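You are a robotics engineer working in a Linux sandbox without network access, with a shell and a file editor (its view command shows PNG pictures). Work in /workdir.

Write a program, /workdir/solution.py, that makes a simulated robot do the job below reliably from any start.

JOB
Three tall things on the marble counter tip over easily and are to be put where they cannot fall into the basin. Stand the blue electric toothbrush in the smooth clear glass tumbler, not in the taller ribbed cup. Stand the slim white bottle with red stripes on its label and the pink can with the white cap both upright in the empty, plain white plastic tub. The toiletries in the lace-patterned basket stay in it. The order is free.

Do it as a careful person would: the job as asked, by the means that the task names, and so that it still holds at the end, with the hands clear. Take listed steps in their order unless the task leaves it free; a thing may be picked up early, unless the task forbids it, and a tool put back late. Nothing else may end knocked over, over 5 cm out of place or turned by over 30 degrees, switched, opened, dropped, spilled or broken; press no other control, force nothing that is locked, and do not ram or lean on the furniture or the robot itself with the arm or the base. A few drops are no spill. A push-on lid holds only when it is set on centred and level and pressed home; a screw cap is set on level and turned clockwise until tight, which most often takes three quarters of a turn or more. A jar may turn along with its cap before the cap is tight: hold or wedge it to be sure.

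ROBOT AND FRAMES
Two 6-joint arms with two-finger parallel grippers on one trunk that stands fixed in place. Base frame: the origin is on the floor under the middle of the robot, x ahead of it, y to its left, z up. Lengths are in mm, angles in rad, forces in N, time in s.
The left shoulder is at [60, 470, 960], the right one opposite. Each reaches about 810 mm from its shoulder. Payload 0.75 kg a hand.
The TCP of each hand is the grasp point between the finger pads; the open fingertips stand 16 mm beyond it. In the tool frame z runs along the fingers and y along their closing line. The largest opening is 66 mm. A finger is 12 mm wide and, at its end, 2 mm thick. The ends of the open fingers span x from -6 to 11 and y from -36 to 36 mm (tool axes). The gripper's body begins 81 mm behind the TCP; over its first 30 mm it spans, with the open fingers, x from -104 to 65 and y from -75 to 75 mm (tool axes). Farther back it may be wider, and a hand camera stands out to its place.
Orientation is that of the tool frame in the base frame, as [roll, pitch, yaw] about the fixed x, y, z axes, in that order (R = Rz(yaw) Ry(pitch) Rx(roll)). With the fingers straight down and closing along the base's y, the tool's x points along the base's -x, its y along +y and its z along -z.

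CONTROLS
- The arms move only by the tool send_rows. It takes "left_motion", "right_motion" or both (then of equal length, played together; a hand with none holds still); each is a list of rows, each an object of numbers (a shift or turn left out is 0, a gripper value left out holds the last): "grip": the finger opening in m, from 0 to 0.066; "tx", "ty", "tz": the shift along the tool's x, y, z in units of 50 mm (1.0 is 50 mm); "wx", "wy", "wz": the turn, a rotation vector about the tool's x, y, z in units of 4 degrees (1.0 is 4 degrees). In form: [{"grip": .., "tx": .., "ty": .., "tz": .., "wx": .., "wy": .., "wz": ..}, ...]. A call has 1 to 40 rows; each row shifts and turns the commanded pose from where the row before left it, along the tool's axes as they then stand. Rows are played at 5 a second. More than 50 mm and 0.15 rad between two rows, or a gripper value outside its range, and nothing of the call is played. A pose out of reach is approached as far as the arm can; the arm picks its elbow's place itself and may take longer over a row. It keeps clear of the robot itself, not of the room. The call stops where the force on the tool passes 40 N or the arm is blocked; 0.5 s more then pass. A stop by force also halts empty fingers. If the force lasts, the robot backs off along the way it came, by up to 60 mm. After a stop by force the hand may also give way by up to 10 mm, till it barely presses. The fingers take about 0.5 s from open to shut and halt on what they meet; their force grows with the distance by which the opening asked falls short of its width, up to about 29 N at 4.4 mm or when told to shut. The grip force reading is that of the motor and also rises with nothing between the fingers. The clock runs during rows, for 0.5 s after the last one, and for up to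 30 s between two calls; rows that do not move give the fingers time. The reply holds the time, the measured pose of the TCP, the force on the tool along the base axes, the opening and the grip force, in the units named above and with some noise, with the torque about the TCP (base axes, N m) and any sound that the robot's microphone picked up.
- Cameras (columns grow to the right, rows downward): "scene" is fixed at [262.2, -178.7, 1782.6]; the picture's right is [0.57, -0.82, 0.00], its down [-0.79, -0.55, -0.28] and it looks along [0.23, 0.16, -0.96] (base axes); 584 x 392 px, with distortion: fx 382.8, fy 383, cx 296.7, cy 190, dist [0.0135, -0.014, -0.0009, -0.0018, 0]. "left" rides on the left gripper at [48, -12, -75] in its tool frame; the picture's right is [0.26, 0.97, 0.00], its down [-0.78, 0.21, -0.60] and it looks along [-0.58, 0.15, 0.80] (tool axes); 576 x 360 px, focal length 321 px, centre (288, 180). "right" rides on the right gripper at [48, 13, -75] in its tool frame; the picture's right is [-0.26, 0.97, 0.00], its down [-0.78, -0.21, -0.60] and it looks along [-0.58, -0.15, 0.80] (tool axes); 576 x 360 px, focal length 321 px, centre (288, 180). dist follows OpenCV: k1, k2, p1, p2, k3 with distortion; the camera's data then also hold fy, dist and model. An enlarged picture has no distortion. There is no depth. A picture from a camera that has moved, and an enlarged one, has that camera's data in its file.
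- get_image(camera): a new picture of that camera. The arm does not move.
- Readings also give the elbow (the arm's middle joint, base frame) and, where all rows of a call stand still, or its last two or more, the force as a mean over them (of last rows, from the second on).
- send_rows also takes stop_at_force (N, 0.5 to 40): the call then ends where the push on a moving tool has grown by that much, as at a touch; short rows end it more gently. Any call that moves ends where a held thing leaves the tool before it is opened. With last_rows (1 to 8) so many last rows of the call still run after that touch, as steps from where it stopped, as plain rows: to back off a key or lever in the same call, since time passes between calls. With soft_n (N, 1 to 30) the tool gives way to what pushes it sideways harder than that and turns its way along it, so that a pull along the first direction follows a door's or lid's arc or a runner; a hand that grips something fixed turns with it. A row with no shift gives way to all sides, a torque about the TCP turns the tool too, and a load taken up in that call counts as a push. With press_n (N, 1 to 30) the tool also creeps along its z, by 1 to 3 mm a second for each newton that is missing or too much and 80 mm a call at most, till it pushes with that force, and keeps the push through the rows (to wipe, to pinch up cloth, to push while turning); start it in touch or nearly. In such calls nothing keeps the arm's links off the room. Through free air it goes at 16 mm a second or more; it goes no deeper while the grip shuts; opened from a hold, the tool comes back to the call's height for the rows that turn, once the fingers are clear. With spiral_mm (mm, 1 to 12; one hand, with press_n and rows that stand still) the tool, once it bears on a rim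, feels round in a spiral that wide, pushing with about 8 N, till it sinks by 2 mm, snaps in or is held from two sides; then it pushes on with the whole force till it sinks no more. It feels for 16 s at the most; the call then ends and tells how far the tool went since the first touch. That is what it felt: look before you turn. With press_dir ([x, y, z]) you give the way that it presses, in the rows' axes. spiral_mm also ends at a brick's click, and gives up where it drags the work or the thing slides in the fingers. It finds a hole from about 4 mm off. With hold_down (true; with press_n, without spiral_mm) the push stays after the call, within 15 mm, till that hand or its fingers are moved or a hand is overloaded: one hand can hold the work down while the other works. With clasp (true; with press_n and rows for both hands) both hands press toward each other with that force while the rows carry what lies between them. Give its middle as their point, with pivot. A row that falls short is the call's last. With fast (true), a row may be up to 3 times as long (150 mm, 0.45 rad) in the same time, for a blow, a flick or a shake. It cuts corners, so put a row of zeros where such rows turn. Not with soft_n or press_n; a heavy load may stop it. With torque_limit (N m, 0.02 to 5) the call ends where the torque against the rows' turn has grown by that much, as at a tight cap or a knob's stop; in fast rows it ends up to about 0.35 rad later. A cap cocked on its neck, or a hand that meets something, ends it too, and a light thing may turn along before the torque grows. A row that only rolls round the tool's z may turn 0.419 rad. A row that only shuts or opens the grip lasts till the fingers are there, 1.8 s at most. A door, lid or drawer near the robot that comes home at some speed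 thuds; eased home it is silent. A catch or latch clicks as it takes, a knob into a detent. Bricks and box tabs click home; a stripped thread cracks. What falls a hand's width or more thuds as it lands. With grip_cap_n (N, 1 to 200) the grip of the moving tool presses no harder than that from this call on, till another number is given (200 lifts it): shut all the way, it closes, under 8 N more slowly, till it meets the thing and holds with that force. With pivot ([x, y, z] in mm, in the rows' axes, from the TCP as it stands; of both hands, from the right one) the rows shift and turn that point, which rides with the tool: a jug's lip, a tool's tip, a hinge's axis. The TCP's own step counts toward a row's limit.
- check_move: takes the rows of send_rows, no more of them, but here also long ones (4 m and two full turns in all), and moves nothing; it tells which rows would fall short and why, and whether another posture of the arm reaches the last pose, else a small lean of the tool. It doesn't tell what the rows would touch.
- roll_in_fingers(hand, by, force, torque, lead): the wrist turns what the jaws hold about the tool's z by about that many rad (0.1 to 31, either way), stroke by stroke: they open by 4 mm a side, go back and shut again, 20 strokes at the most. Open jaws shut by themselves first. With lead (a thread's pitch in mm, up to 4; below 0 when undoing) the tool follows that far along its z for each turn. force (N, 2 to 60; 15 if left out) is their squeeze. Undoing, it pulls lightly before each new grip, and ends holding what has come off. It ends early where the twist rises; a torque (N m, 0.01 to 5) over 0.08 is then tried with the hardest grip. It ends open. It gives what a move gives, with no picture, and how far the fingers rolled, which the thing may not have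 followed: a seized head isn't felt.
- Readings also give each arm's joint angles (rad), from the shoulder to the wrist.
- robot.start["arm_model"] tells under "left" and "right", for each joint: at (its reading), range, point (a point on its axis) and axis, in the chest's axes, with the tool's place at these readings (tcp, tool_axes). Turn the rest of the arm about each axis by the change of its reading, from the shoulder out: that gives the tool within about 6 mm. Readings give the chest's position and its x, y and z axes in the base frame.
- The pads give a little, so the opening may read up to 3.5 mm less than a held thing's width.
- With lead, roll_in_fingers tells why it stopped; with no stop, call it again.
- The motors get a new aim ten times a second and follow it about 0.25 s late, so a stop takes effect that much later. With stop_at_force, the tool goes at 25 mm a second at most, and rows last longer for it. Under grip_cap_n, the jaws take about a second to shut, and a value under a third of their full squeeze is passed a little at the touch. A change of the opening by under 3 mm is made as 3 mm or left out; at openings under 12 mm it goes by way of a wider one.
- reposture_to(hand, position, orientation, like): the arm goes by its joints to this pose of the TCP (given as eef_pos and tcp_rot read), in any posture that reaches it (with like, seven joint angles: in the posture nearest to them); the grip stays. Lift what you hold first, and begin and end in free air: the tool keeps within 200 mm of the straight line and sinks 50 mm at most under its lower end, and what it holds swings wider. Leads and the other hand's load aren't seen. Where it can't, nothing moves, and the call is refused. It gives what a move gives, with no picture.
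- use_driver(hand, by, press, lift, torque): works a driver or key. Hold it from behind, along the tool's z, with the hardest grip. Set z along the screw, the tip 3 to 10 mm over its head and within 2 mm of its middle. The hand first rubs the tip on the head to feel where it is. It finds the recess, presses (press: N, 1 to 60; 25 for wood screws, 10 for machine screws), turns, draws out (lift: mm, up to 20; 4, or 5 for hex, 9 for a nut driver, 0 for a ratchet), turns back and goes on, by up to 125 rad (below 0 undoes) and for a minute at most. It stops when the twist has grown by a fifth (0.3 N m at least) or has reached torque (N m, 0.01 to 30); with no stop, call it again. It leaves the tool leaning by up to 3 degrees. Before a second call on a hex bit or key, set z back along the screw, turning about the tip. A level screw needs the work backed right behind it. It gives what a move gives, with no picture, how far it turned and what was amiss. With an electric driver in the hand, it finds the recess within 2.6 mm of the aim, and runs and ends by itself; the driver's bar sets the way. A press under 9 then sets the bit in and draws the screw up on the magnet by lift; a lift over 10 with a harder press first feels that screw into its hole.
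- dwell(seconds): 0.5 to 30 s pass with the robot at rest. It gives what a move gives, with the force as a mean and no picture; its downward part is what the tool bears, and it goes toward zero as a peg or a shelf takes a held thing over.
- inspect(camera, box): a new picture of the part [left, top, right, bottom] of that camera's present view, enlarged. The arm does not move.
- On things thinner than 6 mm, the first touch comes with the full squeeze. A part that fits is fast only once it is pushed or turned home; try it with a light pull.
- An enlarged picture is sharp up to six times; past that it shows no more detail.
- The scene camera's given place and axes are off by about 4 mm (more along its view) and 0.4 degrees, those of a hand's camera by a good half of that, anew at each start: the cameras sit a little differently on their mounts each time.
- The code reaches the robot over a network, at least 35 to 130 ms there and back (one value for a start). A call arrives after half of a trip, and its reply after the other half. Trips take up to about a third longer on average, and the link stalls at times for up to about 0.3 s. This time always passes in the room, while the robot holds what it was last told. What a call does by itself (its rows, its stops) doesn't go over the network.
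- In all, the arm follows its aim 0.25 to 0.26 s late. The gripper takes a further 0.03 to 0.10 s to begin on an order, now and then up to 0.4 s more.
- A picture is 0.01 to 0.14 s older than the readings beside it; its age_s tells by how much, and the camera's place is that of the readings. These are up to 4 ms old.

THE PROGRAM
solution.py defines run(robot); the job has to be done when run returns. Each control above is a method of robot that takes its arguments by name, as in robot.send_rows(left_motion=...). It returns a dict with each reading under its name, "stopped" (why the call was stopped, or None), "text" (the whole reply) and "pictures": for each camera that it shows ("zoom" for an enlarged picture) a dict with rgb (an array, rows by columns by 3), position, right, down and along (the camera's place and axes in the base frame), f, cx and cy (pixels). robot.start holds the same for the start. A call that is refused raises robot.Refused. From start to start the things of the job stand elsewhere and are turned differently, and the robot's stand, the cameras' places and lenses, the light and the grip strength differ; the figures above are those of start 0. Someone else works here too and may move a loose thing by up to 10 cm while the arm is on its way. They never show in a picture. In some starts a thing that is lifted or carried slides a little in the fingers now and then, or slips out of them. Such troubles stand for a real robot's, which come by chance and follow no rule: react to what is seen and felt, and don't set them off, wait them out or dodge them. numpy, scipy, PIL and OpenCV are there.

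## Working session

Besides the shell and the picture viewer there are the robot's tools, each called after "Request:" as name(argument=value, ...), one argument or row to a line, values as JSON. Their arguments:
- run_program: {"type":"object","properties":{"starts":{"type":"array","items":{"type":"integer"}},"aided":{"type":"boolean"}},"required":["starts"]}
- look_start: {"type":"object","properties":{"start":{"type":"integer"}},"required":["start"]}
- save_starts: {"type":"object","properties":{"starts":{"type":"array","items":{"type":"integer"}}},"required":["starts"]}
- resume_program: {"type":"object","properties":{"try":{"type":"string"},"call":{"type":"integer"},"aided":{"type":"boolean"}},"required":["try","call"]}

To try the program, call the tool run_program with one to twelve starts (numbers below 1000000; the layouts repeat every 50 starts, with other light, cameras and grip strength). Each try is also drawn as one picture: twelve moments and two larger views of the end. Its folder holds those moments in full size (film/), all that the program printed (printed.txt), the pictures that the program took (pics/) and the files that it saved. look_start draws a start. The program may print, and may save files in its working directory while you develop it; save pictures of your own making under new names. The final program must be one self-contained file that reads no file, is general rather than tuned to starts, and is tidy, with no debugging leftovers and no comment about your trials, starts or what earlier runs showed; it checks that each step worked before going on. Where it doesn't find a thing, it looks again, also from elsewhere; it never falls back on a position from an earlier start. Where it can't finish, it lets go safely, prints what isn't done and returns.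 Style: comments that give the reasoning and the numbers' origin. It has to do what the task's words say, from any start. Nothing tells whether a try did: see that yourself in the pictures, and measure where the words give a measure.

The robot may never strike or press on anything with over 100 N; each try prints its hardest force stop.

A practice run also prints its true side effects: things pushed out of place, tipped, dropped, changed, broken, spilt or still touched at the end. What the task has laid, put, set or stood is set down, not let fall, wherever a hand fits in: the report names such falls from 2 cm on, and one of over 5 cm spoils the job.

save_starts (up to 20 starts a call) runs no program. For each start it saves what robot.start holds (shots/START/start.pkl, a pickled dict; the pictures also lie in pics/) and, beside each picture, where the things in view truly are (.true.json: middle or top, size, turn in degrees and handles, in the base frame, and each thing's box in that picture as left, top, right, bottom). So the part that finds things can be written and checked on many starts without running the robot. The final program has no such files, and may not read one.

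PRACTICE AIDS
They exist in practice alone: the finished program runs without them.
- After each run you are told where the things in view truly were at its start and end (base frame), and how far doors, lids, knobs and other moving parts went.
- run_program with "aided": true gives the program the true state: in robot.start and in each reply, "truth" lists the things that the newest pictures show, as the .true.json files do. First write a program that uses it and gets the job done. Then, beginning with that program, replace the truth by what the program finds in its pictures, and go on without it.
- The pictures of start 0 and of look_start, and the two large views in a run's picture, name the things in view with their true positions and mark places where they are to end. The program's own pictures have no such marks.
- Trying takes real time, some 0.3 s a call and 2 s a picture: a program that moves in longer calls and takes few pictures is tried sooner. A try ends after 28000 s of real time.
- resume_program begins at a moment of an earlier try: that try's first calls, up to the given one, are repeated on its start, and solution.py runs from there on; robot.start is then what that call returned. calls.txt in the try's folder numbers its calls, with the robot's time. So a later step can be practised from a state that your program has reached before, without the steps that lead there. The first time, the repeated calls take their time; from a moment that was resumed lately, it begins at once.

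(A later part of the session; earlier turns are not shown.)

```bash
cd /workdir && ls -la . src dev && wc -l src/*.py && cat src/a_*.py src/b_*.py src/c_*.py
```

```text
.:
total 120
drwxr-xr-x  8 agent agent  4096 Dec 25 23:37 .
drwxr-xr-x 22 root  root   4096 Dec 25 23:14 ..
drwxr-xr-x  2 agent agent  4096 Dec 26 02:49 dev
drwxr-xr-x  2 agent agent  4096 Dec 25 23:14 pics
drwxr-xr-x 62 agent agent  4096 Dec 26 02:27 runs
drwxr-xr-x 37 agent agent  4096 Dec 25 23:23 shots
-rw-r--r--  1 agent agent 89274 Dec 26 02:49 solution.py
drwxr-xr-x  2 agent agent  4096 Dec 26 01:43 src
drwxr-xr-x  3 agent agent  4096 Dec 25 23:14 start0

dev:
total 21812
drwxr-xr-x 2 agent agent    4096 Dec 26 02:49 .
drwxr-xr-x 8 agent agent    4096 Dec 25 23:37 ..
-rw-r--r-- 1 agent agent    6163 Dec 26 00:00 aided1.py
-rw-r--r-- 1 agent agent     522 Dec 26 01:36 build.py
-rw-r--r-- 1 agent agent     240 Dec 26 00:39 cache_scene.py
-rw-r--r-- 1 agent agent    2060 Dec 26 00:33 calib.py
-rw-r--r-- 1 agent agent    1704 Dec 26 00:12 col.py
-rw-r--r-- 1 agent agent   20597 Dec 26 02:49 e4.py
-rw-r--r-- 1 agent agent     371 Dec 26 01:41 ed.py
-rw-r--r-- 1 agent agent    1075 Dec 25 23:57 fspan.py
-rw-r--r-- 1 agent agent    1554 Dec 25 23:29 geo.py
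-rw-r--r-- 1 agent agent 2182335 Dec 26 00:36 h_bottle.png
-rw-r--r-- 1 agent agent 2143278 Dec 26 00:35 h_brush.png
-rw-r--r-- 1 agent agent 2394810 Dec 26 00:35 h_can.png
-rw-r--r-- 1 agent agent    3207 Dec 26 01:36 hooks.py
-rw-r--r-- 1 agent agent     281 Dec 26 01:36 lib.py
-rw-r--r-- 1 agent agent     973 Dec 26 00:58 logs.py
-rw-r--r-- 1 agent agent 1624660 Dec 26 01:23 m0.png
-rw-r--r-- 1 agent agent 2162053 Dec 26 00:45 m1.png
-rw-r--r-- 1 agent agent 2128195 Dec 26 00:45 m2.png
-rw-r--r-- 1 agent agent 3321461 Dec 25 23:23 m3.png
-rw-r--r-- 1 agent agent     253 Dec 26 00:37 m_survey.py
-rw-r--r-- 1 agent agent     686 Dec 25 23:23 montage.py
-rw-r--r-- 1 agent agent 2497587 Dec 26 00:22 o.png
-rw-r--r-- 1 agent agent 3681704 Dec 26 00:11 o2.png
-rw-r--r-- 1 agent agent     987 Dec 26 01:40 show.py
-rw-r--r-- 1 agent agent    1304 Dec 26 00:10 stats.py
-rw-r--r-- 1 agent agent    1045 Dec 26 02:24 summ.py
-rw-r--r-- 1 agent agent     542 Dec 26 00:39 t1.py
-rw-r--r-- 1 agent agent     993 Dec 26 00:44 t2.py
-rw-r--r-- 1 agent agent    1400 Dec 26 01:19 t3.py
-rw-r--r-- 1 agent agent     767 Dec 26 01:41 t4.py
-rw-r--r-- 1 agent agent    1182 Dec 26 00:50 t5.py
-rw-r--r-- 1 agent agent     900 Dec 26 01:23 t6.py
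-rw-r--r-- 1 agent agent     733 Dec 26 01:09 t7.py
-rw-r--r-- 1 agent agent    1137 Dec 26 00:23 teval.py
-rw-r--r-- 1 agent agent     952 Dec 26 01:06 tfalse.py
-rw-r--r-- 1 agent agent    1559 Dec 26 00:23 thand.py
-rw-r--r-- 1 agent agent    1020 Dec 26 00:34 theld.py
-rw-r--r-- 1 agent agent    1169 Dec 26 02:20 theld2.py
-rw-r--r-- 1 agent agent    1320 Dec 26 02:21 theld3.py
-rw-r--r-- 1 agent agent    1296 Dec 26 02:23 theld4.py
-rw-r--r-- 1 agent agent    2140 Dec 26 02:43 tlie.py
-rw-r--r-- 1 agent agent    1648 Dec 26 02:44 tlie2.py
-rw-r--r-- 1 agent agent     900 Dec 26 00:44 toff.py
-rw-r--r-- 1 agent agent    1779 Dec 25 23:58 tplan.py
-rw-r--r-- 1 agent agent    1929 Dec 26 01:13 tq.py
-rw-r--r-- 1 agent agent     998 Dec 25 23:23 truth.py
-rw-r--r-- 1 agent agent     946 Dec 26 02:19 tsink.py

src:
total 116
drwxr-xr-x 2 agent agent  4096 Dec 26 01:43 .
drwxr-xr-x 8 agent agent  4096 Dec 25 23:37 ..
-rw-r--r-- 1 agent agent  1312 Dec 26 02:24 a_head.py
-rw-r--r-- 1 agent agent  7051 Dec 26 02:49 b_world.py
-rw-r--r-- 1 agent agent  8782 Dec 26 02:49 c_arm.py
-rw-r--r-- 1 agent agent  9677 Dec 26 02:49 d_plan.py
-rw-r--r-- 1 agent agent  4940 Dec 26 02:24 e_drive.py
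-rw-r--r-- 1 agent agent  4807 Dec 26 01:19 f_cam.py
-rw-r--r-- 1 agent agent  9936 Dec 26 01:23 g_fit.py
-rw-r--r-- 1 agent agent  2095 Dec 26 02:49 h_hand.py
-rw-r--r-- 1 agent agent 14381 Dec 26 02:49 i_scene.py
-rw-r--r-- 1 agent agent 23086 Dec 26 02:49 k_work.py
   54 src/a_head.py
  155 src/b_world.py
  178 src/c_arm.py
  215 src/d_plan.py
  100 src/e_drive.py
  104 src/f_cam.py
  187 src/g_fit.py
   45 src/h_hand.py
  293 src/i_scene.py
  468 src/k_work.py
 1799 total
"""Stand the toothbrush in the tumbler, and the bottle and the can in the tub.

Lengths are in mm, angles in rad, all in the robot's base frame.
"""
import itertools
from dataclasses import dataclass, replace
from functools import cached_property, lru_cache

import cv2
import numpy as np
from scipy.spatial.transform import Rotation

UP = np.array([0.0, 0.0, 1.0])
COUNTER = 895.0  # height of the marble top


class Trouble(Exception):
    """A step did not work; the caller looks again and decides how to go on."""


class Stopped(Trouble):
    """The robot cut a move short."""


class Unseen(Trouble):
    """A hand's camera does not show a thing where it should be."""


def unit(v):
    return v / np.linalg.norm(v, axis=-1, keepdims=True)


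def heading(angle):
    return np.stack([np.cos(angle), np.sin(angle), np.zeros_like(angle)], -1)


def turned(vector, angle):
    """A vector turned about the vertical."""
    return Rotation.from_rotvec(angle * UP).apply(vector)


def ramp(value, low, high):
    return np.clip((value - low) / (high - low), 0, 1)


def grid(*ranges):
    """All combinations of the values, one to a row."""
    return np.stack(np.meshgrid(*ranges, indexing="ij"), -1).reshape(-1, len(ranges)).astype(float)


def wrap(angle):
    return (angle + np.pi) % (2 * np.pi) - np.pi


# ---------------------------------------------------------------------------
# The things and the room. All sizes were measured in enlarged pictures.
# ---------------------------------------------------------------------------

# Outlines of the three tall things, as (height over the foot, radius).
PROFILE = {
    "brush": np.array([(0, 15), (106, 15), (123, 12.2), (146, 7.3), (146.5, 6.1), (172, 4.7),
                       (203, 3.6), (215, 4.8)]),
    "bottle": np.array([(0, 22), (99, 22), (103, 20.1), (116, 12.7), (142, 12.2)]),
    "can": np.array([(0, 22.7), (176, 22.7), (178.8, 21.5), (180, 18.7)]),
}
# Their colours as (up to this height, colour); the can's bare foot mirrors the marble.
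WHITE, PINK, BLUE, BARE = range(4)
PAINT = {"brush": ((146, BLUE), (215, WHITE)), "bottle": ((142, WHITE),),
         "can": ((35, BARE), (133, PINK), (138, BARE), (180, WHITE))}
# Lines that run round them, as (height, weight). They are short, but little else tells
# height and distance, so they count more than the outline.
SEAMS = {"brush": ((146, 3),), "bottle": ((116, 3), (142, 2)), "can": ((133, 1.5), (138, 1.5))}
PLAIN_FROM = {"brush": 100, "bottle": 99, "can": 139}  # above this there is no print or button
BALANCE = {"brush": 70.0, "bottle": 58.0, "can": 88.0}  # middle of the outline's volume
# How far each can slide down in the fingers till the pads' lower edges reach its top.
SLIDE_ROOM = {"brush": 55.0, "bottle": 30.0, "can": 50.0}
HOME = {"brush": "glass", "bottle": "tub", "can": "tub"}
FLOOR = {"glass": 12.0, "tub": 4.0}  # inner floor over the counter
RIM = {"glass": 92.0, "tub": 78.0}
GLASS_RADIUS = 38.5  # middle of the tumbler's rim
TUB_HALF = np.array([62.2, 79.6])  # outer edge of the tub's lip
TUB_CORNER = 14.0
TUB_FLOOR_HALF = np.array([49.0, 66.5])
# The marble's edge along the back wall, the side wall and the front, and the basin in it.
# Like the fixtures below, they are given for the room in its middle place.
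MARBLE_EDGE = np.array([(843, -700), (843, 319), (500, 319), (487, 270), (458, 180), (432, 130),
                        (400, 85), (352, 0), (298, -100), (262, -200), (249, -300), (246, -700)])
BASIN, BASIN_HALF = np.array([509.0, -466.0]), np.array([174.0, 223.0])


def radius_at(name, height):
    return np.interp(height, *PROFILE[name].T)


def length_of(name):
    return PROFILE[name][-1, 0]


@dataclass
class Grip:
    """Where a thing is held, and how wide the fingers open before and after."""
    height: float  # over its foot
    depth: float  # of the TCP beyond its axis
    opening: float
    release: float


OPEN = 66.0
# A standing thing is held high up, so that it hangs plumb and the hand stays over the rims:
# the brush by its neck (far from its button at 90, and well within the pads), the others by
# their caps. Beside the can, the fingers leave the bottle with no more room than they need.
GRIP = {"brush": Grip(160, 3, OPEN, OPEN), "bottle": Grip(127, 0, OPEN, 57),
        "can": Grip(140, 0, OPEN, OPEN)}
# A fallen one is held where there is room, at best at its middle. For the marble's sake,
# the fingers stay 7 mm short and open by 9 mm a side.
FALLEN_GRIPS = {name: [Grip(h, -7, *[2 * radius_at(name, h) + 18] * 2) for h in heights]
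                for name, heights in (("brush", (55, 128)), ("bottle", (60, 35, 85)),
                                      ("can", (90, 60, 115, 145)))}


@dataclass
class Thing:
    """A loose thing: the middle of its foot, its axis and (the tub) its turn."""
    name: str
    foot: np.ndarray
    axis: np.ndarray
    yaw: float = 0.0

    @property
    def upright(self):
        return self.axis[2] > 0.98

    def at(self, height):
        return self.foot + np.multiply.outer(height, self.axis)

    def moved(self, by):
        return replace(self, foot=self.foot + by)


def prism(x, y, top, half=(0, 0), yaw=0.0, radius=0.0, wall=0.0):
    """An upright solid: a rectangle grown by radius; with wall, only its shell."""
    return (x, y, COUNTER + top, half[0], half[1], yaw, radius, wall)


def fixtures(shift, walls=True):
    """What stands fixed round the work, given the room's shift against the robot."""
    solids = np.array([
        prism(1330, 0, 2000, half=(500, 2000)),  # back wall with the mirror's frame
        prism(838, 825, 2000, half=(500, 500)),  # door post
        prism(930, 813, 2000, half=(500, 500)),  # tiled side wall
    ] * walls + [
        prism(750, 142, 128, half=(55, 130), yaw=-0.12, radius=16),  # basket
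        prism(768, 125, 215, half=(5, 95), yaw=-0.12, radius=28),  # its back row
        prism(712, 64, 237, half=(28, 0), yaw=0.79, radius=14),  # gel tube in it
        prism(714, 143, 177, radius=19),  # deodorant in it
        prism(719, 208, 143, half=(0, 30), yaw=-0.09, radius=10),  # floss card in it
        prism(804, -105, 56, radius=31),  # wax tin
        prism(794, -188, 125, radius=43),  # ribbed cup
        prism(752, -490, 85, half=(0, 105), radius=42),  # taps
        prism(640, -493, 300, half=(120, 0), radius=16),  # spout
    ])
    solids[:, :2] += shift
    return solids


def solids_of(thing):
    """Prisms that enclose a loose thing."""
    x, y, z = thing.foot
    if thing.name == "glass":
        return [prism(x, y, RIM["glass"], radius=GLASS_RADIUS, wall=2)]
    if thing.name == "tub":
        return [prism(x, y, RIM["tub"], TUB_HALF - TUB_CORNER, thing.yaw, TUB_CORNER - 4, wall=4)]
    # (from, to, radius): the brush's button and head stand out to 23 and 20.
    parts = {"brush": [(0, 100, 23), (100, 140, 15), (140, 195, 8), (195, 215, 20)],
             "bottle": [(0, 108, 22), (108, 142, 13)],
             "can": [(0, 180, 23)]}[thing.name]
    lean = np.hypot(*thing.axis[:2])
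    yaw = np.arctan2(thing.axis[1], thing.axis[0])
    solids = []
    for low, high, radius in parts:
        x, y, _ = thing.at((low + high) / 2)
        top = max(thing.at(low)[2], thing.at(high)[2]) + radius * lean - COUNTER
        solids.append(prism(x, y, top, ((high - low) / 2 * lean, 0), yaw, radius))
    return solids


def gather(room, things, without=()):
    loose = [s for t in things.values() if t.name not in without for s in solids_of(t)]
    return np.vstack([room] + loose)


def gap_to(solids, centres, radii):
    """Least gap between spheres (..., k, 3) and the solids or the counter."""
    c = centres.astype(np.float32)
    gap = c[..., 2] - np.float32(COUNTER)
    for x, y, top, hx, hy, yaw, radius, wall in solids.astype(np.float32):
        dx, dy = c[..., 0] - x, c[..., 1] - y
        u = np.abs(dx * np.cos(yaw) + dy * np.sin(yaw)) - hx
        v = np.abs(dy * np.cos(yaw) - dx * np.sin(yaw)) - hy
        side = np.sqrt(np.maximum(u, 0) ** 2 + np.maximum(v, 0) ** 2) - radius
        side += np.minimum(np.maximum(u, v), 0)
        if wall:
            side = np.abs(side) - wall
        over = c[..., 2] - top
        outside = np.sqrt(np.maximum(side, 0) ** 2 + np.maximum(over, 0) ** 2)
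        gap = np.minimum(gap, outside + np.minimum(np.maximum(side, over), 0))
    return (gap - radii).min(-1)


# ---------------------------------------------------------------------------
# The arms. A pose is (x, y, z, yaw, pitch, bank): the fingers point along the
# compass bearing yaw, pitch below level, and their closing line slopes by bank.
# ---------------------------------------------------------------------------

UPPER_ARM, FOREARM, HAND = 305.9, 300.0, 199.7  # from robot.start["arm_model"]
# From shoulder to wrist. The elbow's friction (3 N m) reads as a force along the arm,
# which passes the robot's 40 N stop when the arm is stretched beyond this.
LONGEST_SPAN = 590.0
SHOULDER = {"left": np.array([60.0, 470.0, 960.0]), "right": np.array([60.0, -470.0, 960.0])}
SIDE = {"left": 1, "right": -1}
# Over the robot's own table, where an arm hides nothing of the counter.
PARK = {side: np.array([125.0, 190.0 * s, 1130.0, -0.9 * s, 1.3, 0.0]) for side, s in SIDE.items()}

# Spheres (x, y, z, radius) in tool axes. A finger's y counts from its inner face.
FINGER = np.array([(2, 2, 12, 5), (-2, 4, 0, 5), (6, 4, 0, 5), (-6, 7, -15, 7), (10, 7, -15, 7),
                   (-9, 11, -32, 9), (13, 11, -32, 9), (-10, 14, -55, 14), (14, 14, -55, 14)])
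PALM = np.array([(x, y, -93, 19) for x in (-10, 12) for y in (-58, -30, 0, 30, 58)]
                + [(0, 0, -125, 32), (0, 0, -160, 32), (0, 0, -200, 40),
                   (-45, 0, -125, 18), (-78, 0, -112, 33)])
# Spheres along the forearm, as (distance from the elbow, radius).
FOREARM_SPHERES = np.array([(0, 52), (50, 42), (100, 30), (140, 30), (180, 34), (215, 40),
                            (255, 44)])


def axes_of(pose):
    """The tool's axes as the columns of a matrix, for any stack of poses."""
    yaw, pitch, bank = pose[..., 3], pose[..., 4, None], pose[..., 5, None]
    ahead, left = heading(yaw), heading(yaw + np.pi / 2)
    over = UP * np.cos(bank) - left * np.sin(bank)
    return np.stack([-ahead * np.sin(pitch) - over * np.cos(pitch),
                     left * np.cos(bank) + UP * np.sin(bank),
                     ahead * np.cos(pitch) - over * np.sin(pitch)], -1)


def pose_of(position, axes, like):
    """The pose for a place and axes, with angles near to those of like."""
    x, y, z = np.moveaxis(axes, -1, 0)
    angles = np.stack([np.arctan2(-y[..., 0], y[..., 1]), np.arctan2(-z[..., 2], -x[..., 2]),
                       np.arcsin(y[..., 2])], -1)
    return np.concatenate([np.broadcast_to(position, angles.shape),
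                           like[3:] + wrap(angles - like[3:])], -1)


def shifted(pose, shift):
    return pose + np.concatenate([shift, np.zeros_like(shift)], -1)


def posture(side, pose):
    """Elbow, wrist, the wrist's three angles and how far the joints are from trouble.

    That slack is in mm, an angle counting 100 mm a radian. Trouble is a joint's
    stop, a stretched arm, or a straight wrist, where its two roll axes line up.
    """
    axes = axes_of(pose)
    wrist = pose[..., :3] - HAND * axes[..., 2]
    out = wrist - SHOULDER[side]
    span = np.linalg.norm(out, axis=-1)
    bearing = np.arctan2(out[..., 1], out[..., 0])
    rise = np.arcsin(out[..., 2] / span) + np.arccos(np.clip(
        (UPPER_ARM ** 2 + span ** 2 - FOREARM ** 2) / (2 * UPPER_ARM * span), -1, 1))
    elbow = SHOULDER[side] + UPPER_ARM * (heading(bearing) * np.cos(rise)[..., None]
                                          + UP * np.sin(rise)[..., None])
    z = unit(wrist - elbow)
    y = heading(bearing + np.pi / 2)
    m = np.stack([np.cross(y, z), y, z], -2) @ axes
    twist = np.arctan2(m[..., 1, 2], m[..., 0, 2])
    bend = np.arccos(np.clip(m[..., 2, 2], -1, 1))
    roll = np.arctan2(m[..., 2, 1], -m[..., 2, 0])
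    slack = np.minimum.reduce([
        LONGEST_SPAN - span, span - 220, 100 * (2.2 - rise), 100 * (bend - 0.17),
        100 * (2.15 - bend), 100 * (2.8 - np.abs(twist)), 100 * (3.0 - np.abs(roll))])
    return elbow, wrist, np.stack([twist, bend, roll], -1), slack


def raised(side, pose, height):
    """A pose lifted by height; a nearly stretched arm draws in so as to stretch no more."""
    out = posture(side, pose)[1] - SHOULDER[side]
    span = np.maximum(np.linalg.norm(out, axis=-1, keepdims=True), LONGEST_SPAN - 15)
    level = out * [1, 1, 0]
    excess = np.linalg.norm(level, axis=-1, keepdims=True) - np.sqrt(span ** 2 - (out[..., 2:] + height) ** 2)
    return shifted(pose, height * UP - np.maximum(excess, 0) * unit(level))


def riding_with(pose, points):
    """Points given in tool axes, in the base frame."""
    return pose[..., None, :3] + points @ np.swapaxes(axes_of(pose), -1, -2)


def arm_spheres(side, pose, opening=OPEN, load=None):
    """Spheres that enclose the arm, its hand and what that holds; and the slack."""
    fingers = [(FINGER + [0, opening / 2, 0, 0]) * [1, s, 1, 1] for s in (1, -1)]
    camera = [(49, -13 * SIDE[side], -83, 17)]
    hand = np.vstack([PALM, camera] + fingers + ([] if load is None else [load]))
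    elbow, wrist, _, slack = posture(side, pose)
    share = FOREARM_SPHERES[:, :1] / FOREARM
    forearm = elbow[..., None, :] * (1 - share) + wrist[..., None, :] * share
    centres = np.concatenate([forearm, riding_with(pose, hand[:, :3])], -2)
    return centres, np.concatenate([FOREARM_SPHERES[:, 1], hand[:, 3]]), slack


def load_spheres(held):
    """Spheres round a thing whose foot and axis are given in tool axes."""
    heights = np.arange(18.0, length_of(held.name), 20.0)
    return np.column_stack([held.at(heights), np.maximum(radius_at(held.name, heights), 12) + 2])


def clearance(side, pose, solids, opening=OPEN, load=None):
    centres, radii, slack = arm_spheres(side, pose, opening, load)
    return gap_to(solids, centres, radii), slack


def load_gap(pose, load, solids):
    return gap_to(solids, riding_with(pose, load[:, :3]), load[:, 3])


def risk(gap, slack):
    """Cost of a pose. The arm is some 5 to 10 mm off its plan, which sets the scale."""
    soft = np.exp(-np.maximum(gap, 0) / 8) + 0.3 * np.exp(-np.maximum(slack, 0) / 8)
    return soft + np.maximum(-gap, 0) / 4 + 3 * (slack < 0) + np.maximum(-slack, 0) / 4


def path_steps(path):
    """Length of each step of a path; a turn counts as the way the wrist goes round."""
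    step = np.diff(path, axis=-2)
    return np.sqrt((step[..., :3] ** 2).sum(-1) + ((HAND * step[..., 3:]) ** 2).sum(-1))


def route(side, start, goal, solids, opening=OPEN, load=None, slid=None):
    """A smooth path from start to goal that keeps well clear, and its least gap.

    It is a Bezier curve whose three inner points are found by the cross-entropy
    method. A load that is to end as it began does not tilt on the way; slid is where
    it would be after a slide, which is kept clear too as far as reach allows.
    """
    rng = np.random.default_rng(0)

    def curves(inner, count):
        t = np.linspace(0, 1, count)[:, None]
        k = np.arange(5)
        weights = np.array([1, 4, 6, 4, 1]) * t ** k * (1 - t) ** (4 - k)
        ends = np.ones(inner.shape[:-2] + (1, 1))
        return weights @ np.concatenate([ends * start, inner, ends * goal], -2)

    def cost(paths):
        steps = path_steps(paths)
        danger = risk(*clearance(side, paths, solids, opening, load))
        if slid is not None:
            danger += 0.3 * ramp(load_gap(paths, slid, solids), 15, -15)
        spin = np.abs(np.diff(posture(side, paths)[2], axis=-2)).max(-1)
        return ((steps + 5) * (0.02 + danger[..., 1:])).sum(-1) + (2 * spin + 10 * spin ** 2).sum(-1)

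    line = np.linspace(start, goal, 5)[1:4]
    turning = max(abs(goal[4] - start[4]), abs(goal[5]), abs(start[5])) > 0.3
    free = np.array([1, 1, 1, 1, turning or load is None, turning])
    free = free * min(1.0, 0.3 + path_steps(line).sum() / 150)
    best = None
    for lift, width in ((50, 1.0), (150, 1.6), (0, 2.2)):
        mean = shifted(line, np.tile(lift * UP, (3, 1)))
        spread = width * np.array([70, 70, 70, 0.35, 0.3, 0.2]) * free * np.ones((3, 1))
        elite = np.array([line, mean])
        for _ in range(9):
            tries = np.concatenate([elite, mean + spread * rng.standard_normal((70, 3, 6))])
            elite = tries[np.argsort(cost(curves(tries, 26)))[:10]]
            mean, spread = elite.mean(0), 0.4 * spread + 0.6 * elite.std(0)
        path = curves(elite[0], 120)
        gap, slack = clearance(side, path, solids, opening, load)
        spin = np.abs(np.diff(posture(side, path)[2], axis=0)).max()
        # The ends are given, so the way between them need be no better than they are.
        sound = slack.min() >= min(0, slack[0], slack[-1]) - 0.5 and spin < 0.5
        least = gap.min() if sound else -np.inf
        if best is None or least > best[1]:
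            best = path, least
        if least >= min(20, gap[0] - 3, gap[-1] - 3):
            break
    return best
```

```bash
cd /workdir && cat src/d_*.py src/e_*.py
```

```text
# ---------------------------------------------------------------------------
# Choosing the order, the arm and the hand's bearing. No thing is in reach from
# straight above, so each is taken on a slant and set down at that same slant.
# ---------------------------------------------------------------------------

STAND_OFF = 75.0  # from here the hand comes straight in; the tips are then clear of the can
HOVER = 22.0  # a carried foot waits this high over a rim
LIFT = 25.0  # a thing rises straight by this much before it is carried off
TOO_TIGHT = 4.0  # a cost at which the hand would surely brush something
SLANTS = np.radians(np.arange(-60, 61, 6))  # of the fingers, from square toward a thing's foot
BEARINGS = np.radians(np.arange(-90, 121, 7.5))  # round a standing thing, from ahead to inward
BANKS = np.radians(np.arange(-48, 49, 8))  # round a fallen thing, from straight above


@dataclass
class Job:
    """One thing's move: the arm, its grip, and its poses at the take and the set-down."""
    side: str
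    grip: Grip
    take: np.ndarray
    put: np.ndarray
    goal: Thing
    cost: float

    @property
    def name(self):
        return self.goal.name


def square_to(axis, pose):
    """The way that the fingers point, but for its part along an axis."""
    z = axes_of(pose)[..., 2]
    return unit(z - (z @ axis)[..., None] * axis)


def way_in(pose, axis):
    """Direction of the last approach. At half the slant, the camera sees the thing well."""
    return unit(axes_of(pose)[..., 2] + square_to(axis, pose))


def backed_off(pose, axis, distance):
    return shifted(pose, -distance * way_in(pose, axis))


def poses_at(side, thing, grip, slants):
    """The hand's poses for a grip on a thing, for every slant and way round it."""
    fall = np.arctan2(thing.axis[1], thing.axis[0])
    rounds = -SIDE[side] * BEARINGS if thing.upright else fall + BANKS
    slant, yaw = np.meshgrid(slants, rounds, indexing="ij")
    poses = np.dstack([grip.height * UP + grip.depth * heading(yaw), yaw, slant, 0 * yaw])
    if thing.upright:
        return shifted(poses, thing.foot)
    # The poses tip over with the thing.
    tip = Rotation.from_rotvec(np.arccos(thing.axis[2]) * heading(fall + np.pi / 2)).as_matrix()
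    poses = pose_of(thing.foot + poses[..., :3] @ tip.T, tip @ axes_of(poses), PARK[side])
    # The yaw counts the way round that the wrist's last joint takes to get there.
    _, wrist, angles, _ = posture(side, poses)
    out = wrist - SHOULDER[side]
    rough = np.arctan2(out[..., 1], out[..., 0]) - angles[..., 2]
    poses[..., 3] = rough + wrap(poses[..., 3] - rough)
    return poses


def pose_costs(side, poses, thing, solids, opening, rise=None):
    """Cost, for each pose, of coming in to a thing and rising from it."""
    above = raised(side, poses, LIFT) if rise is None else shifted(poses, rise * UP)
    stages = np.stack([backed_off(poses, thing.axis, STAND_OFF * k / 3) for k in range(4)]
                      + [(poses + above) / 2, above], -2)
    reachable = posture(side, stages)[3].min(-1) > 0
    if not thing.upright:
        stages = shifted(stages, 8 * UP)  # a fingertip may well graze the marble
    cost = np.full(reachable.shape, np.inf)
    if reachable.any():
        danger = risk(*clearance(side, stages[reachable], solids, opening))
        cost[reachable] = danger.max(-1) + danger.mean(-1)
    return cost


def in_vessel(goal):
    return goal.upright and goal.foot[2] > COUNTER + 1


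def rise_over(goal):
    """How far over its goal a thing has to come in: more in a vessel than on the counter."""
    return COUNTER + RIM[HOME[goal.name]] + HOVER - goal.foot[2] if in_vessel(goal) else LIFT


def put_costs(side, goal, grip, slants, solids):
    puts = poses_at(side, goal, grip, slants)
    return puts, pose_costs(side, puts, goal, solids, grip.release, rise_over(goal))


def wrist_change(side, first, second):
    """A cost, for the arm's errors cancel best when the wrist stands alike at both ends."""
    return 0.03 * ((posture(side, first)[2] - posture(side, second)[2]) ** 2).sum(-1)


def by_cost(jobs):
    return sorted(jobs, key=lambda job: job.cost)


def redirected(job, spots, solids):
    """The job with the best of other spots to stand on, or None if none is in reach."""
    options = []
    for spot in spots:
        goal = Thing(job.name, spot, UP)
        (puts,), (costs,) = put_costs(job.side, goal, job.grip, job.put[4], solids)
        costs += wrist_change(job.side, job.take, puts)
        options.append(replace(job, put=puts[costs.argmin()], goal=goal, cost=costs.min()))
    return next((option for option in by_cost(options) if option.cost < TOO_TIGHT), None)


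def jobs_for(thing, goal, grip, solids):
    """The best way, for each arm and slant, to bring a thing to a goal; cheapest first."""
    slants = SLANTS
    if thing.upright:
        # Steeper than 30 degrees, the fingers would touch the brush's head.
        slants = SLANTS[(SLANTS > 0) & (SLANTS < (0.55 if thing.name == "brush" else np.inf))]
    jobs = []
    for side in SIDE:
        takes = poses_at(side, thing, grip, slants)
        take_cost = pose_costs(side, takes, thing, solids, grip.opening)
        rows = take_cost.min(-1) < TOO_TIGHT
        if not rows.any():
            continue
        takes, take_cost = takes[rows], take_cost[rows]
        puts, put_cost = put_costs(side, goal, grip, slants[rows], solids)
        total = take_cost[:, :, None] + put_cost[:, None]
        total += wrist_change(side, takes[:, :, None], puts[:, None])
        total += 0.1 * (slants[rows, None, None] - 0.7) ** 2  # the camera sees most at 40 degrees
        for k, table in enumerate(total):
            i, j = np.unravel_index(table.argmin(), table.shape)
            if table[i, j] < TOO_TIGHT:
                jobs.append(Job(side, grip, takes[k, i], puts[k, j], goal, table[i, j]))
    return by_cost(jobs)


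def in_tub_axes(tub, point):
    offset = point - tub.foot
    return np.stack([offset @ heading(tub.yaw), offset @ heading(tub.yaw + np.pi / 2)], -1)


def is_in(foot, vessel, margin=5):
    if vessel.name == "glass":
        return np.linalg.norm((foot - vessel.foot)[..., :2], axis=-1) < GLASS_RADIUS - margin
    return (np.abs(in_tub_axes(vessel, foot)) < TUB_FLOOR_HALF - margin).all(-1)


def spots_for(name, things):
    """Where a thing's foot may be set down."""
    vessel = things[HOME[name]]
    floor = vessel.foot + FLOOR[vessel.name] * UP
    if vessel.name == "glass":
        return [floor]
    axes = np.array([heading(vessel.yaw), heading(vessel.yaw + np.pi / 2)])
    mate = things.get("can" if name == "bottle" else "bottle")
    if mate is None or not is_in(mate.foot, vessel):
        # Toward a corner, 12 mm from two walls, which leaves the second one the most room.
        return [floor + (TUB_FLOOR_HALF - 35) * (i, j) @ axes for i in (1, -1) for j in (1, -1)]
    places = grid(range(-26, 27), range(-44, 45))
    to_wall = (TUB_FLOOR_HALF - np.abs(places)).min(-1) - 23
    to_mate = np.linalg.norm(places - in_tub_axes(vessel, mate.foot), axis=-1) - 45
    # The slanted wall guides a foot, while a touch may topple the mate: it gets 7 mm more.
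    return [floor + places[np.minimum(to_wall, to_mate - 7).argmax()] @ axes]


def plan(todo, room, things):
    """Tries every order and spot. Gives the first moves, those of the best plan first."""
    firsts = []
    for name in todo:
        rest = [other for other in todo if other != name]
        solids = gather(room, things, without=[name])
        for spot in spots_for(name, things):
            goal = Thing(name, spot, UP)
            jobs = jobs_for(things[name], goal, GRIP[name], solids)
            later = 0.0
            if jobs and rest:
                after = plan(rest, room, {**things, name: goal})
                later = after[0].cost if after else 50.0
            firsts += [replace(job, cost=job.cost + later) for job in jobs[:4]]
    return by_cost(firsts)


def spare_spots(near, shift, solids):
    """Places on free marble, 35 mm apart or more, the nearest to a point first."""
    places = free_places(shift, 50)
    places = places[(gap_to(solids, places[:, None] + 45 * UP, 0) > 44)
                    & (marble_depth(places, shift) > 45)]
    return best_apart(places, -np.linalg.norm(places - near, axis=-1), 35, 30)


def rescues(thing, shift, solids):
    """Moves that stand a fallen thing on free marble, or lay it the right way round for that."""
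    def moves(goal, later=0.0):
        # Held far from its middle, it may droop in the fingers.
        return [replace(job, cost=job.cost + later + ((grip.height - BALANCE[name]) / 60) ** 2)
                for grip in FALLEN_GRIPS[name] for job in jobs_for(thing, goal, grip, solids)[:2]]

    name, jobs, laid = thing.name, [], []
    for spot in spare_spots(thing.at(BALANCE[name]), shift, solids):
        stood = Thing(name, spot, UP)
        jobs += moves(stood)
        # To stand it, the fingers have to slant toward its foot, which is out of reach
        # if its top points away from the robot.
        for axis in heading(np.radians(np.arange(90, 271, 30))):
            goal = Thing(name, spot + radius_at(name, 0) * UP - BALANCE[name] * axis, axis)
            points = goal.at(np.linspace(0, length_of(name), 8))
            if gap_to(solids, points + 20 * UP, 0) > 32 and marble_depth(points, shift).min() > 45:
                laid += [(goal, job.cost)
                         for job in jobs_for(goal, stood, FALLEN_GRIPS[name][0], solids)[:1]]
    for goal, later in sorted(laid, key=lambda pair: pair[1])[::3]:
        jobs += moves(goal, later + 0.5)
    return by_cost(jobs)


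# ---------------------------------------------------------------------------
# Driving an arm
# ---------------------------------------------------------------------------

# Longest step of a row (five a second) in free air, with a load, and close to things.
FREE, CARRY, CLOSE = 36.0, 20.0, 9.0


class Arm:
    """One arm. Rows count from the commanded pose, so that is kept here as aim."""

    def __init__(self, robot, side):
        self.robot, self.side = robot, side
        self.pose = np.array([0, 0, 0, 0, np.pi / 2, 0.0])
        self.read(robot.start)
        self.aim = self.pose.copy()
        self.error = np.zeros(3)  # from the scene camera's places to the arm's readings
        camera, axes = View(robot.start["pictures"][side]), axes_of(self.pose)
        self.mount = (camera.position - self.pose[:3]) @ axes, camera.axes @ axes

    def read(self, reply):
        axes = Rotation.from_euler("xyz", reply[self.side + "_tcp_rot"]).as_matrix()
        self.pose = pose_of(np.array(reply[self.side + "_eef_pos"]), axes, self.pose)
        self.width = reply[self.side + "_grip_width"]
        self.lift_force = reply[self.side + "_wrist_force"][2]

    def picture(self):
        """A picture by the hand's camera, whose place also tells where the tool has settled."""
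        view = View(self.robot.get_image(camera=self.side)["pictures"][self.side])
        axes = view.axes.T @ self.mount[1]
        self.pose = pose_of(view.position - axes @ self.mount[0], axes, self.pose)
        return view

    def in_tool_axes(self, thing):
        axes = axes_of(self.pose)
        return Thing(thing.name, (thing.foot - self.pose[:3]) @ axes, thing.axis @ axes)

    def in_base_axes(self, held):
        axes = axes_of(self.pose)
        return Thing(held.name, self.pose[:3] + axes @ held.foot, axes @ held.axis)

    def send(self, poses, grip=None, **options):
        """Plays the poses as rows."""
        chain = np.vstack([self.aim, poses])
        axes = axes_of(chain)
        shifts = np.einsum("nji,nj->ni", axes[:-1], np.diff(chain[:, :3], axis=0)) / 50
        turns = Rotation.from_matrix(np.swapaxes(axes[:-1], 1, 2) @ axes[1:]).as_rotvec(True) / 4
        rows = [dict(zip(("tx", "ty", "tz", "wx", "wy", "wz"), map(float, row)))
                for row in np.hstack([shifts, turns])]
        if grip is not None:
            for row, width in zip(rows, np.broadcast_to(grip, len(rows))):
                row["grip"] = float(np.clip(width, 0, OPEN)) / 1000
        try:
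            reply = self.robot.send_rows(**{self.side + "_motion": rows}, **options)
        except self.robot.Refused as refusal:
            raise Stopped(f"a move of the {self.side} arm was refused: {refusal}") from None
        self.pose = chain[-1]
        self.read(reply)
        cut = reply["stopped"] or ("out of reach" if "out of reach" in reply["text"] else None)
        # A call that is cut short leaves the command where the tool is.
        self.aim = self.pose.copy() if cut else chain[-1]
        if cut:
            raise Stopped(f"the {self.side} arm was stopped: {cut}")

    def follow(self, path, pace, **options):
        """Goes along a path that begins at aim, easing in and out of it."""
        spin = np.abs(wrap(np.diff(posture(self.side, path)[2], axis=0))).max(-1)
        turns = Rotation.from_matrix(axes_of(path))
        turn = (turns[:-1].inv() * turns[1:]).magnitude()
        # At the free pace a row turns the tool by 0.13 rad at most (0.15 is the limit),
        # and a joint of the wrist by 0.17.
        steps = np.maximum.reduce([path_steps(path), 275 * turn, 210 * spin]) + 1e-6
        way = np.concatenate([[0], np.cumsum(steps)])
        pieces = int(way[-1] / pace / 34) + 1  # a call takes 40 rows
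        count = int(way[-1] / pieces / pace) + 3
        speed = np.minimum(np.minimum(np.arange(count) + 1, count - np.arange(count)), 3)
        for piece in range(pieces):
            marks = (piece + np.cumsum(speed) / speed.sum()) * way[-1] / pieces
            self.send(np.column_stack([np.interp(marks, way, c) for c in path.T]), **options)

    def go(self, goal, pace=CLOSE, **options):
        """Moves the command straight to goal."""
        self.follow(np.linspace(self.aim, goal, 12), pace, **options)

    def shift(self, by, pace=CLOSE, **options):
        self.go(shifted(self.aim, by), pace, **options)

    def step_to(self, goal, pace=CLOSE, **options):
        """Moves by what is missing to goal.

        The soft joints rest up to 15 mm off the command, by much the same as long
        as the way goes on alike; so a few steps one after another end within 2 mm.
        """
        self.go(self.aim + goal - self.pose, pace, **options)

    def grip(self, width, rows):
        """Brings the fingers to a width by degrees, so that they don't knock."""
        self.send(np.tile(self.aim, (rows + 1, 1)), np.linspace(self.width, width, rows)[[*range(rows), -1]])
```

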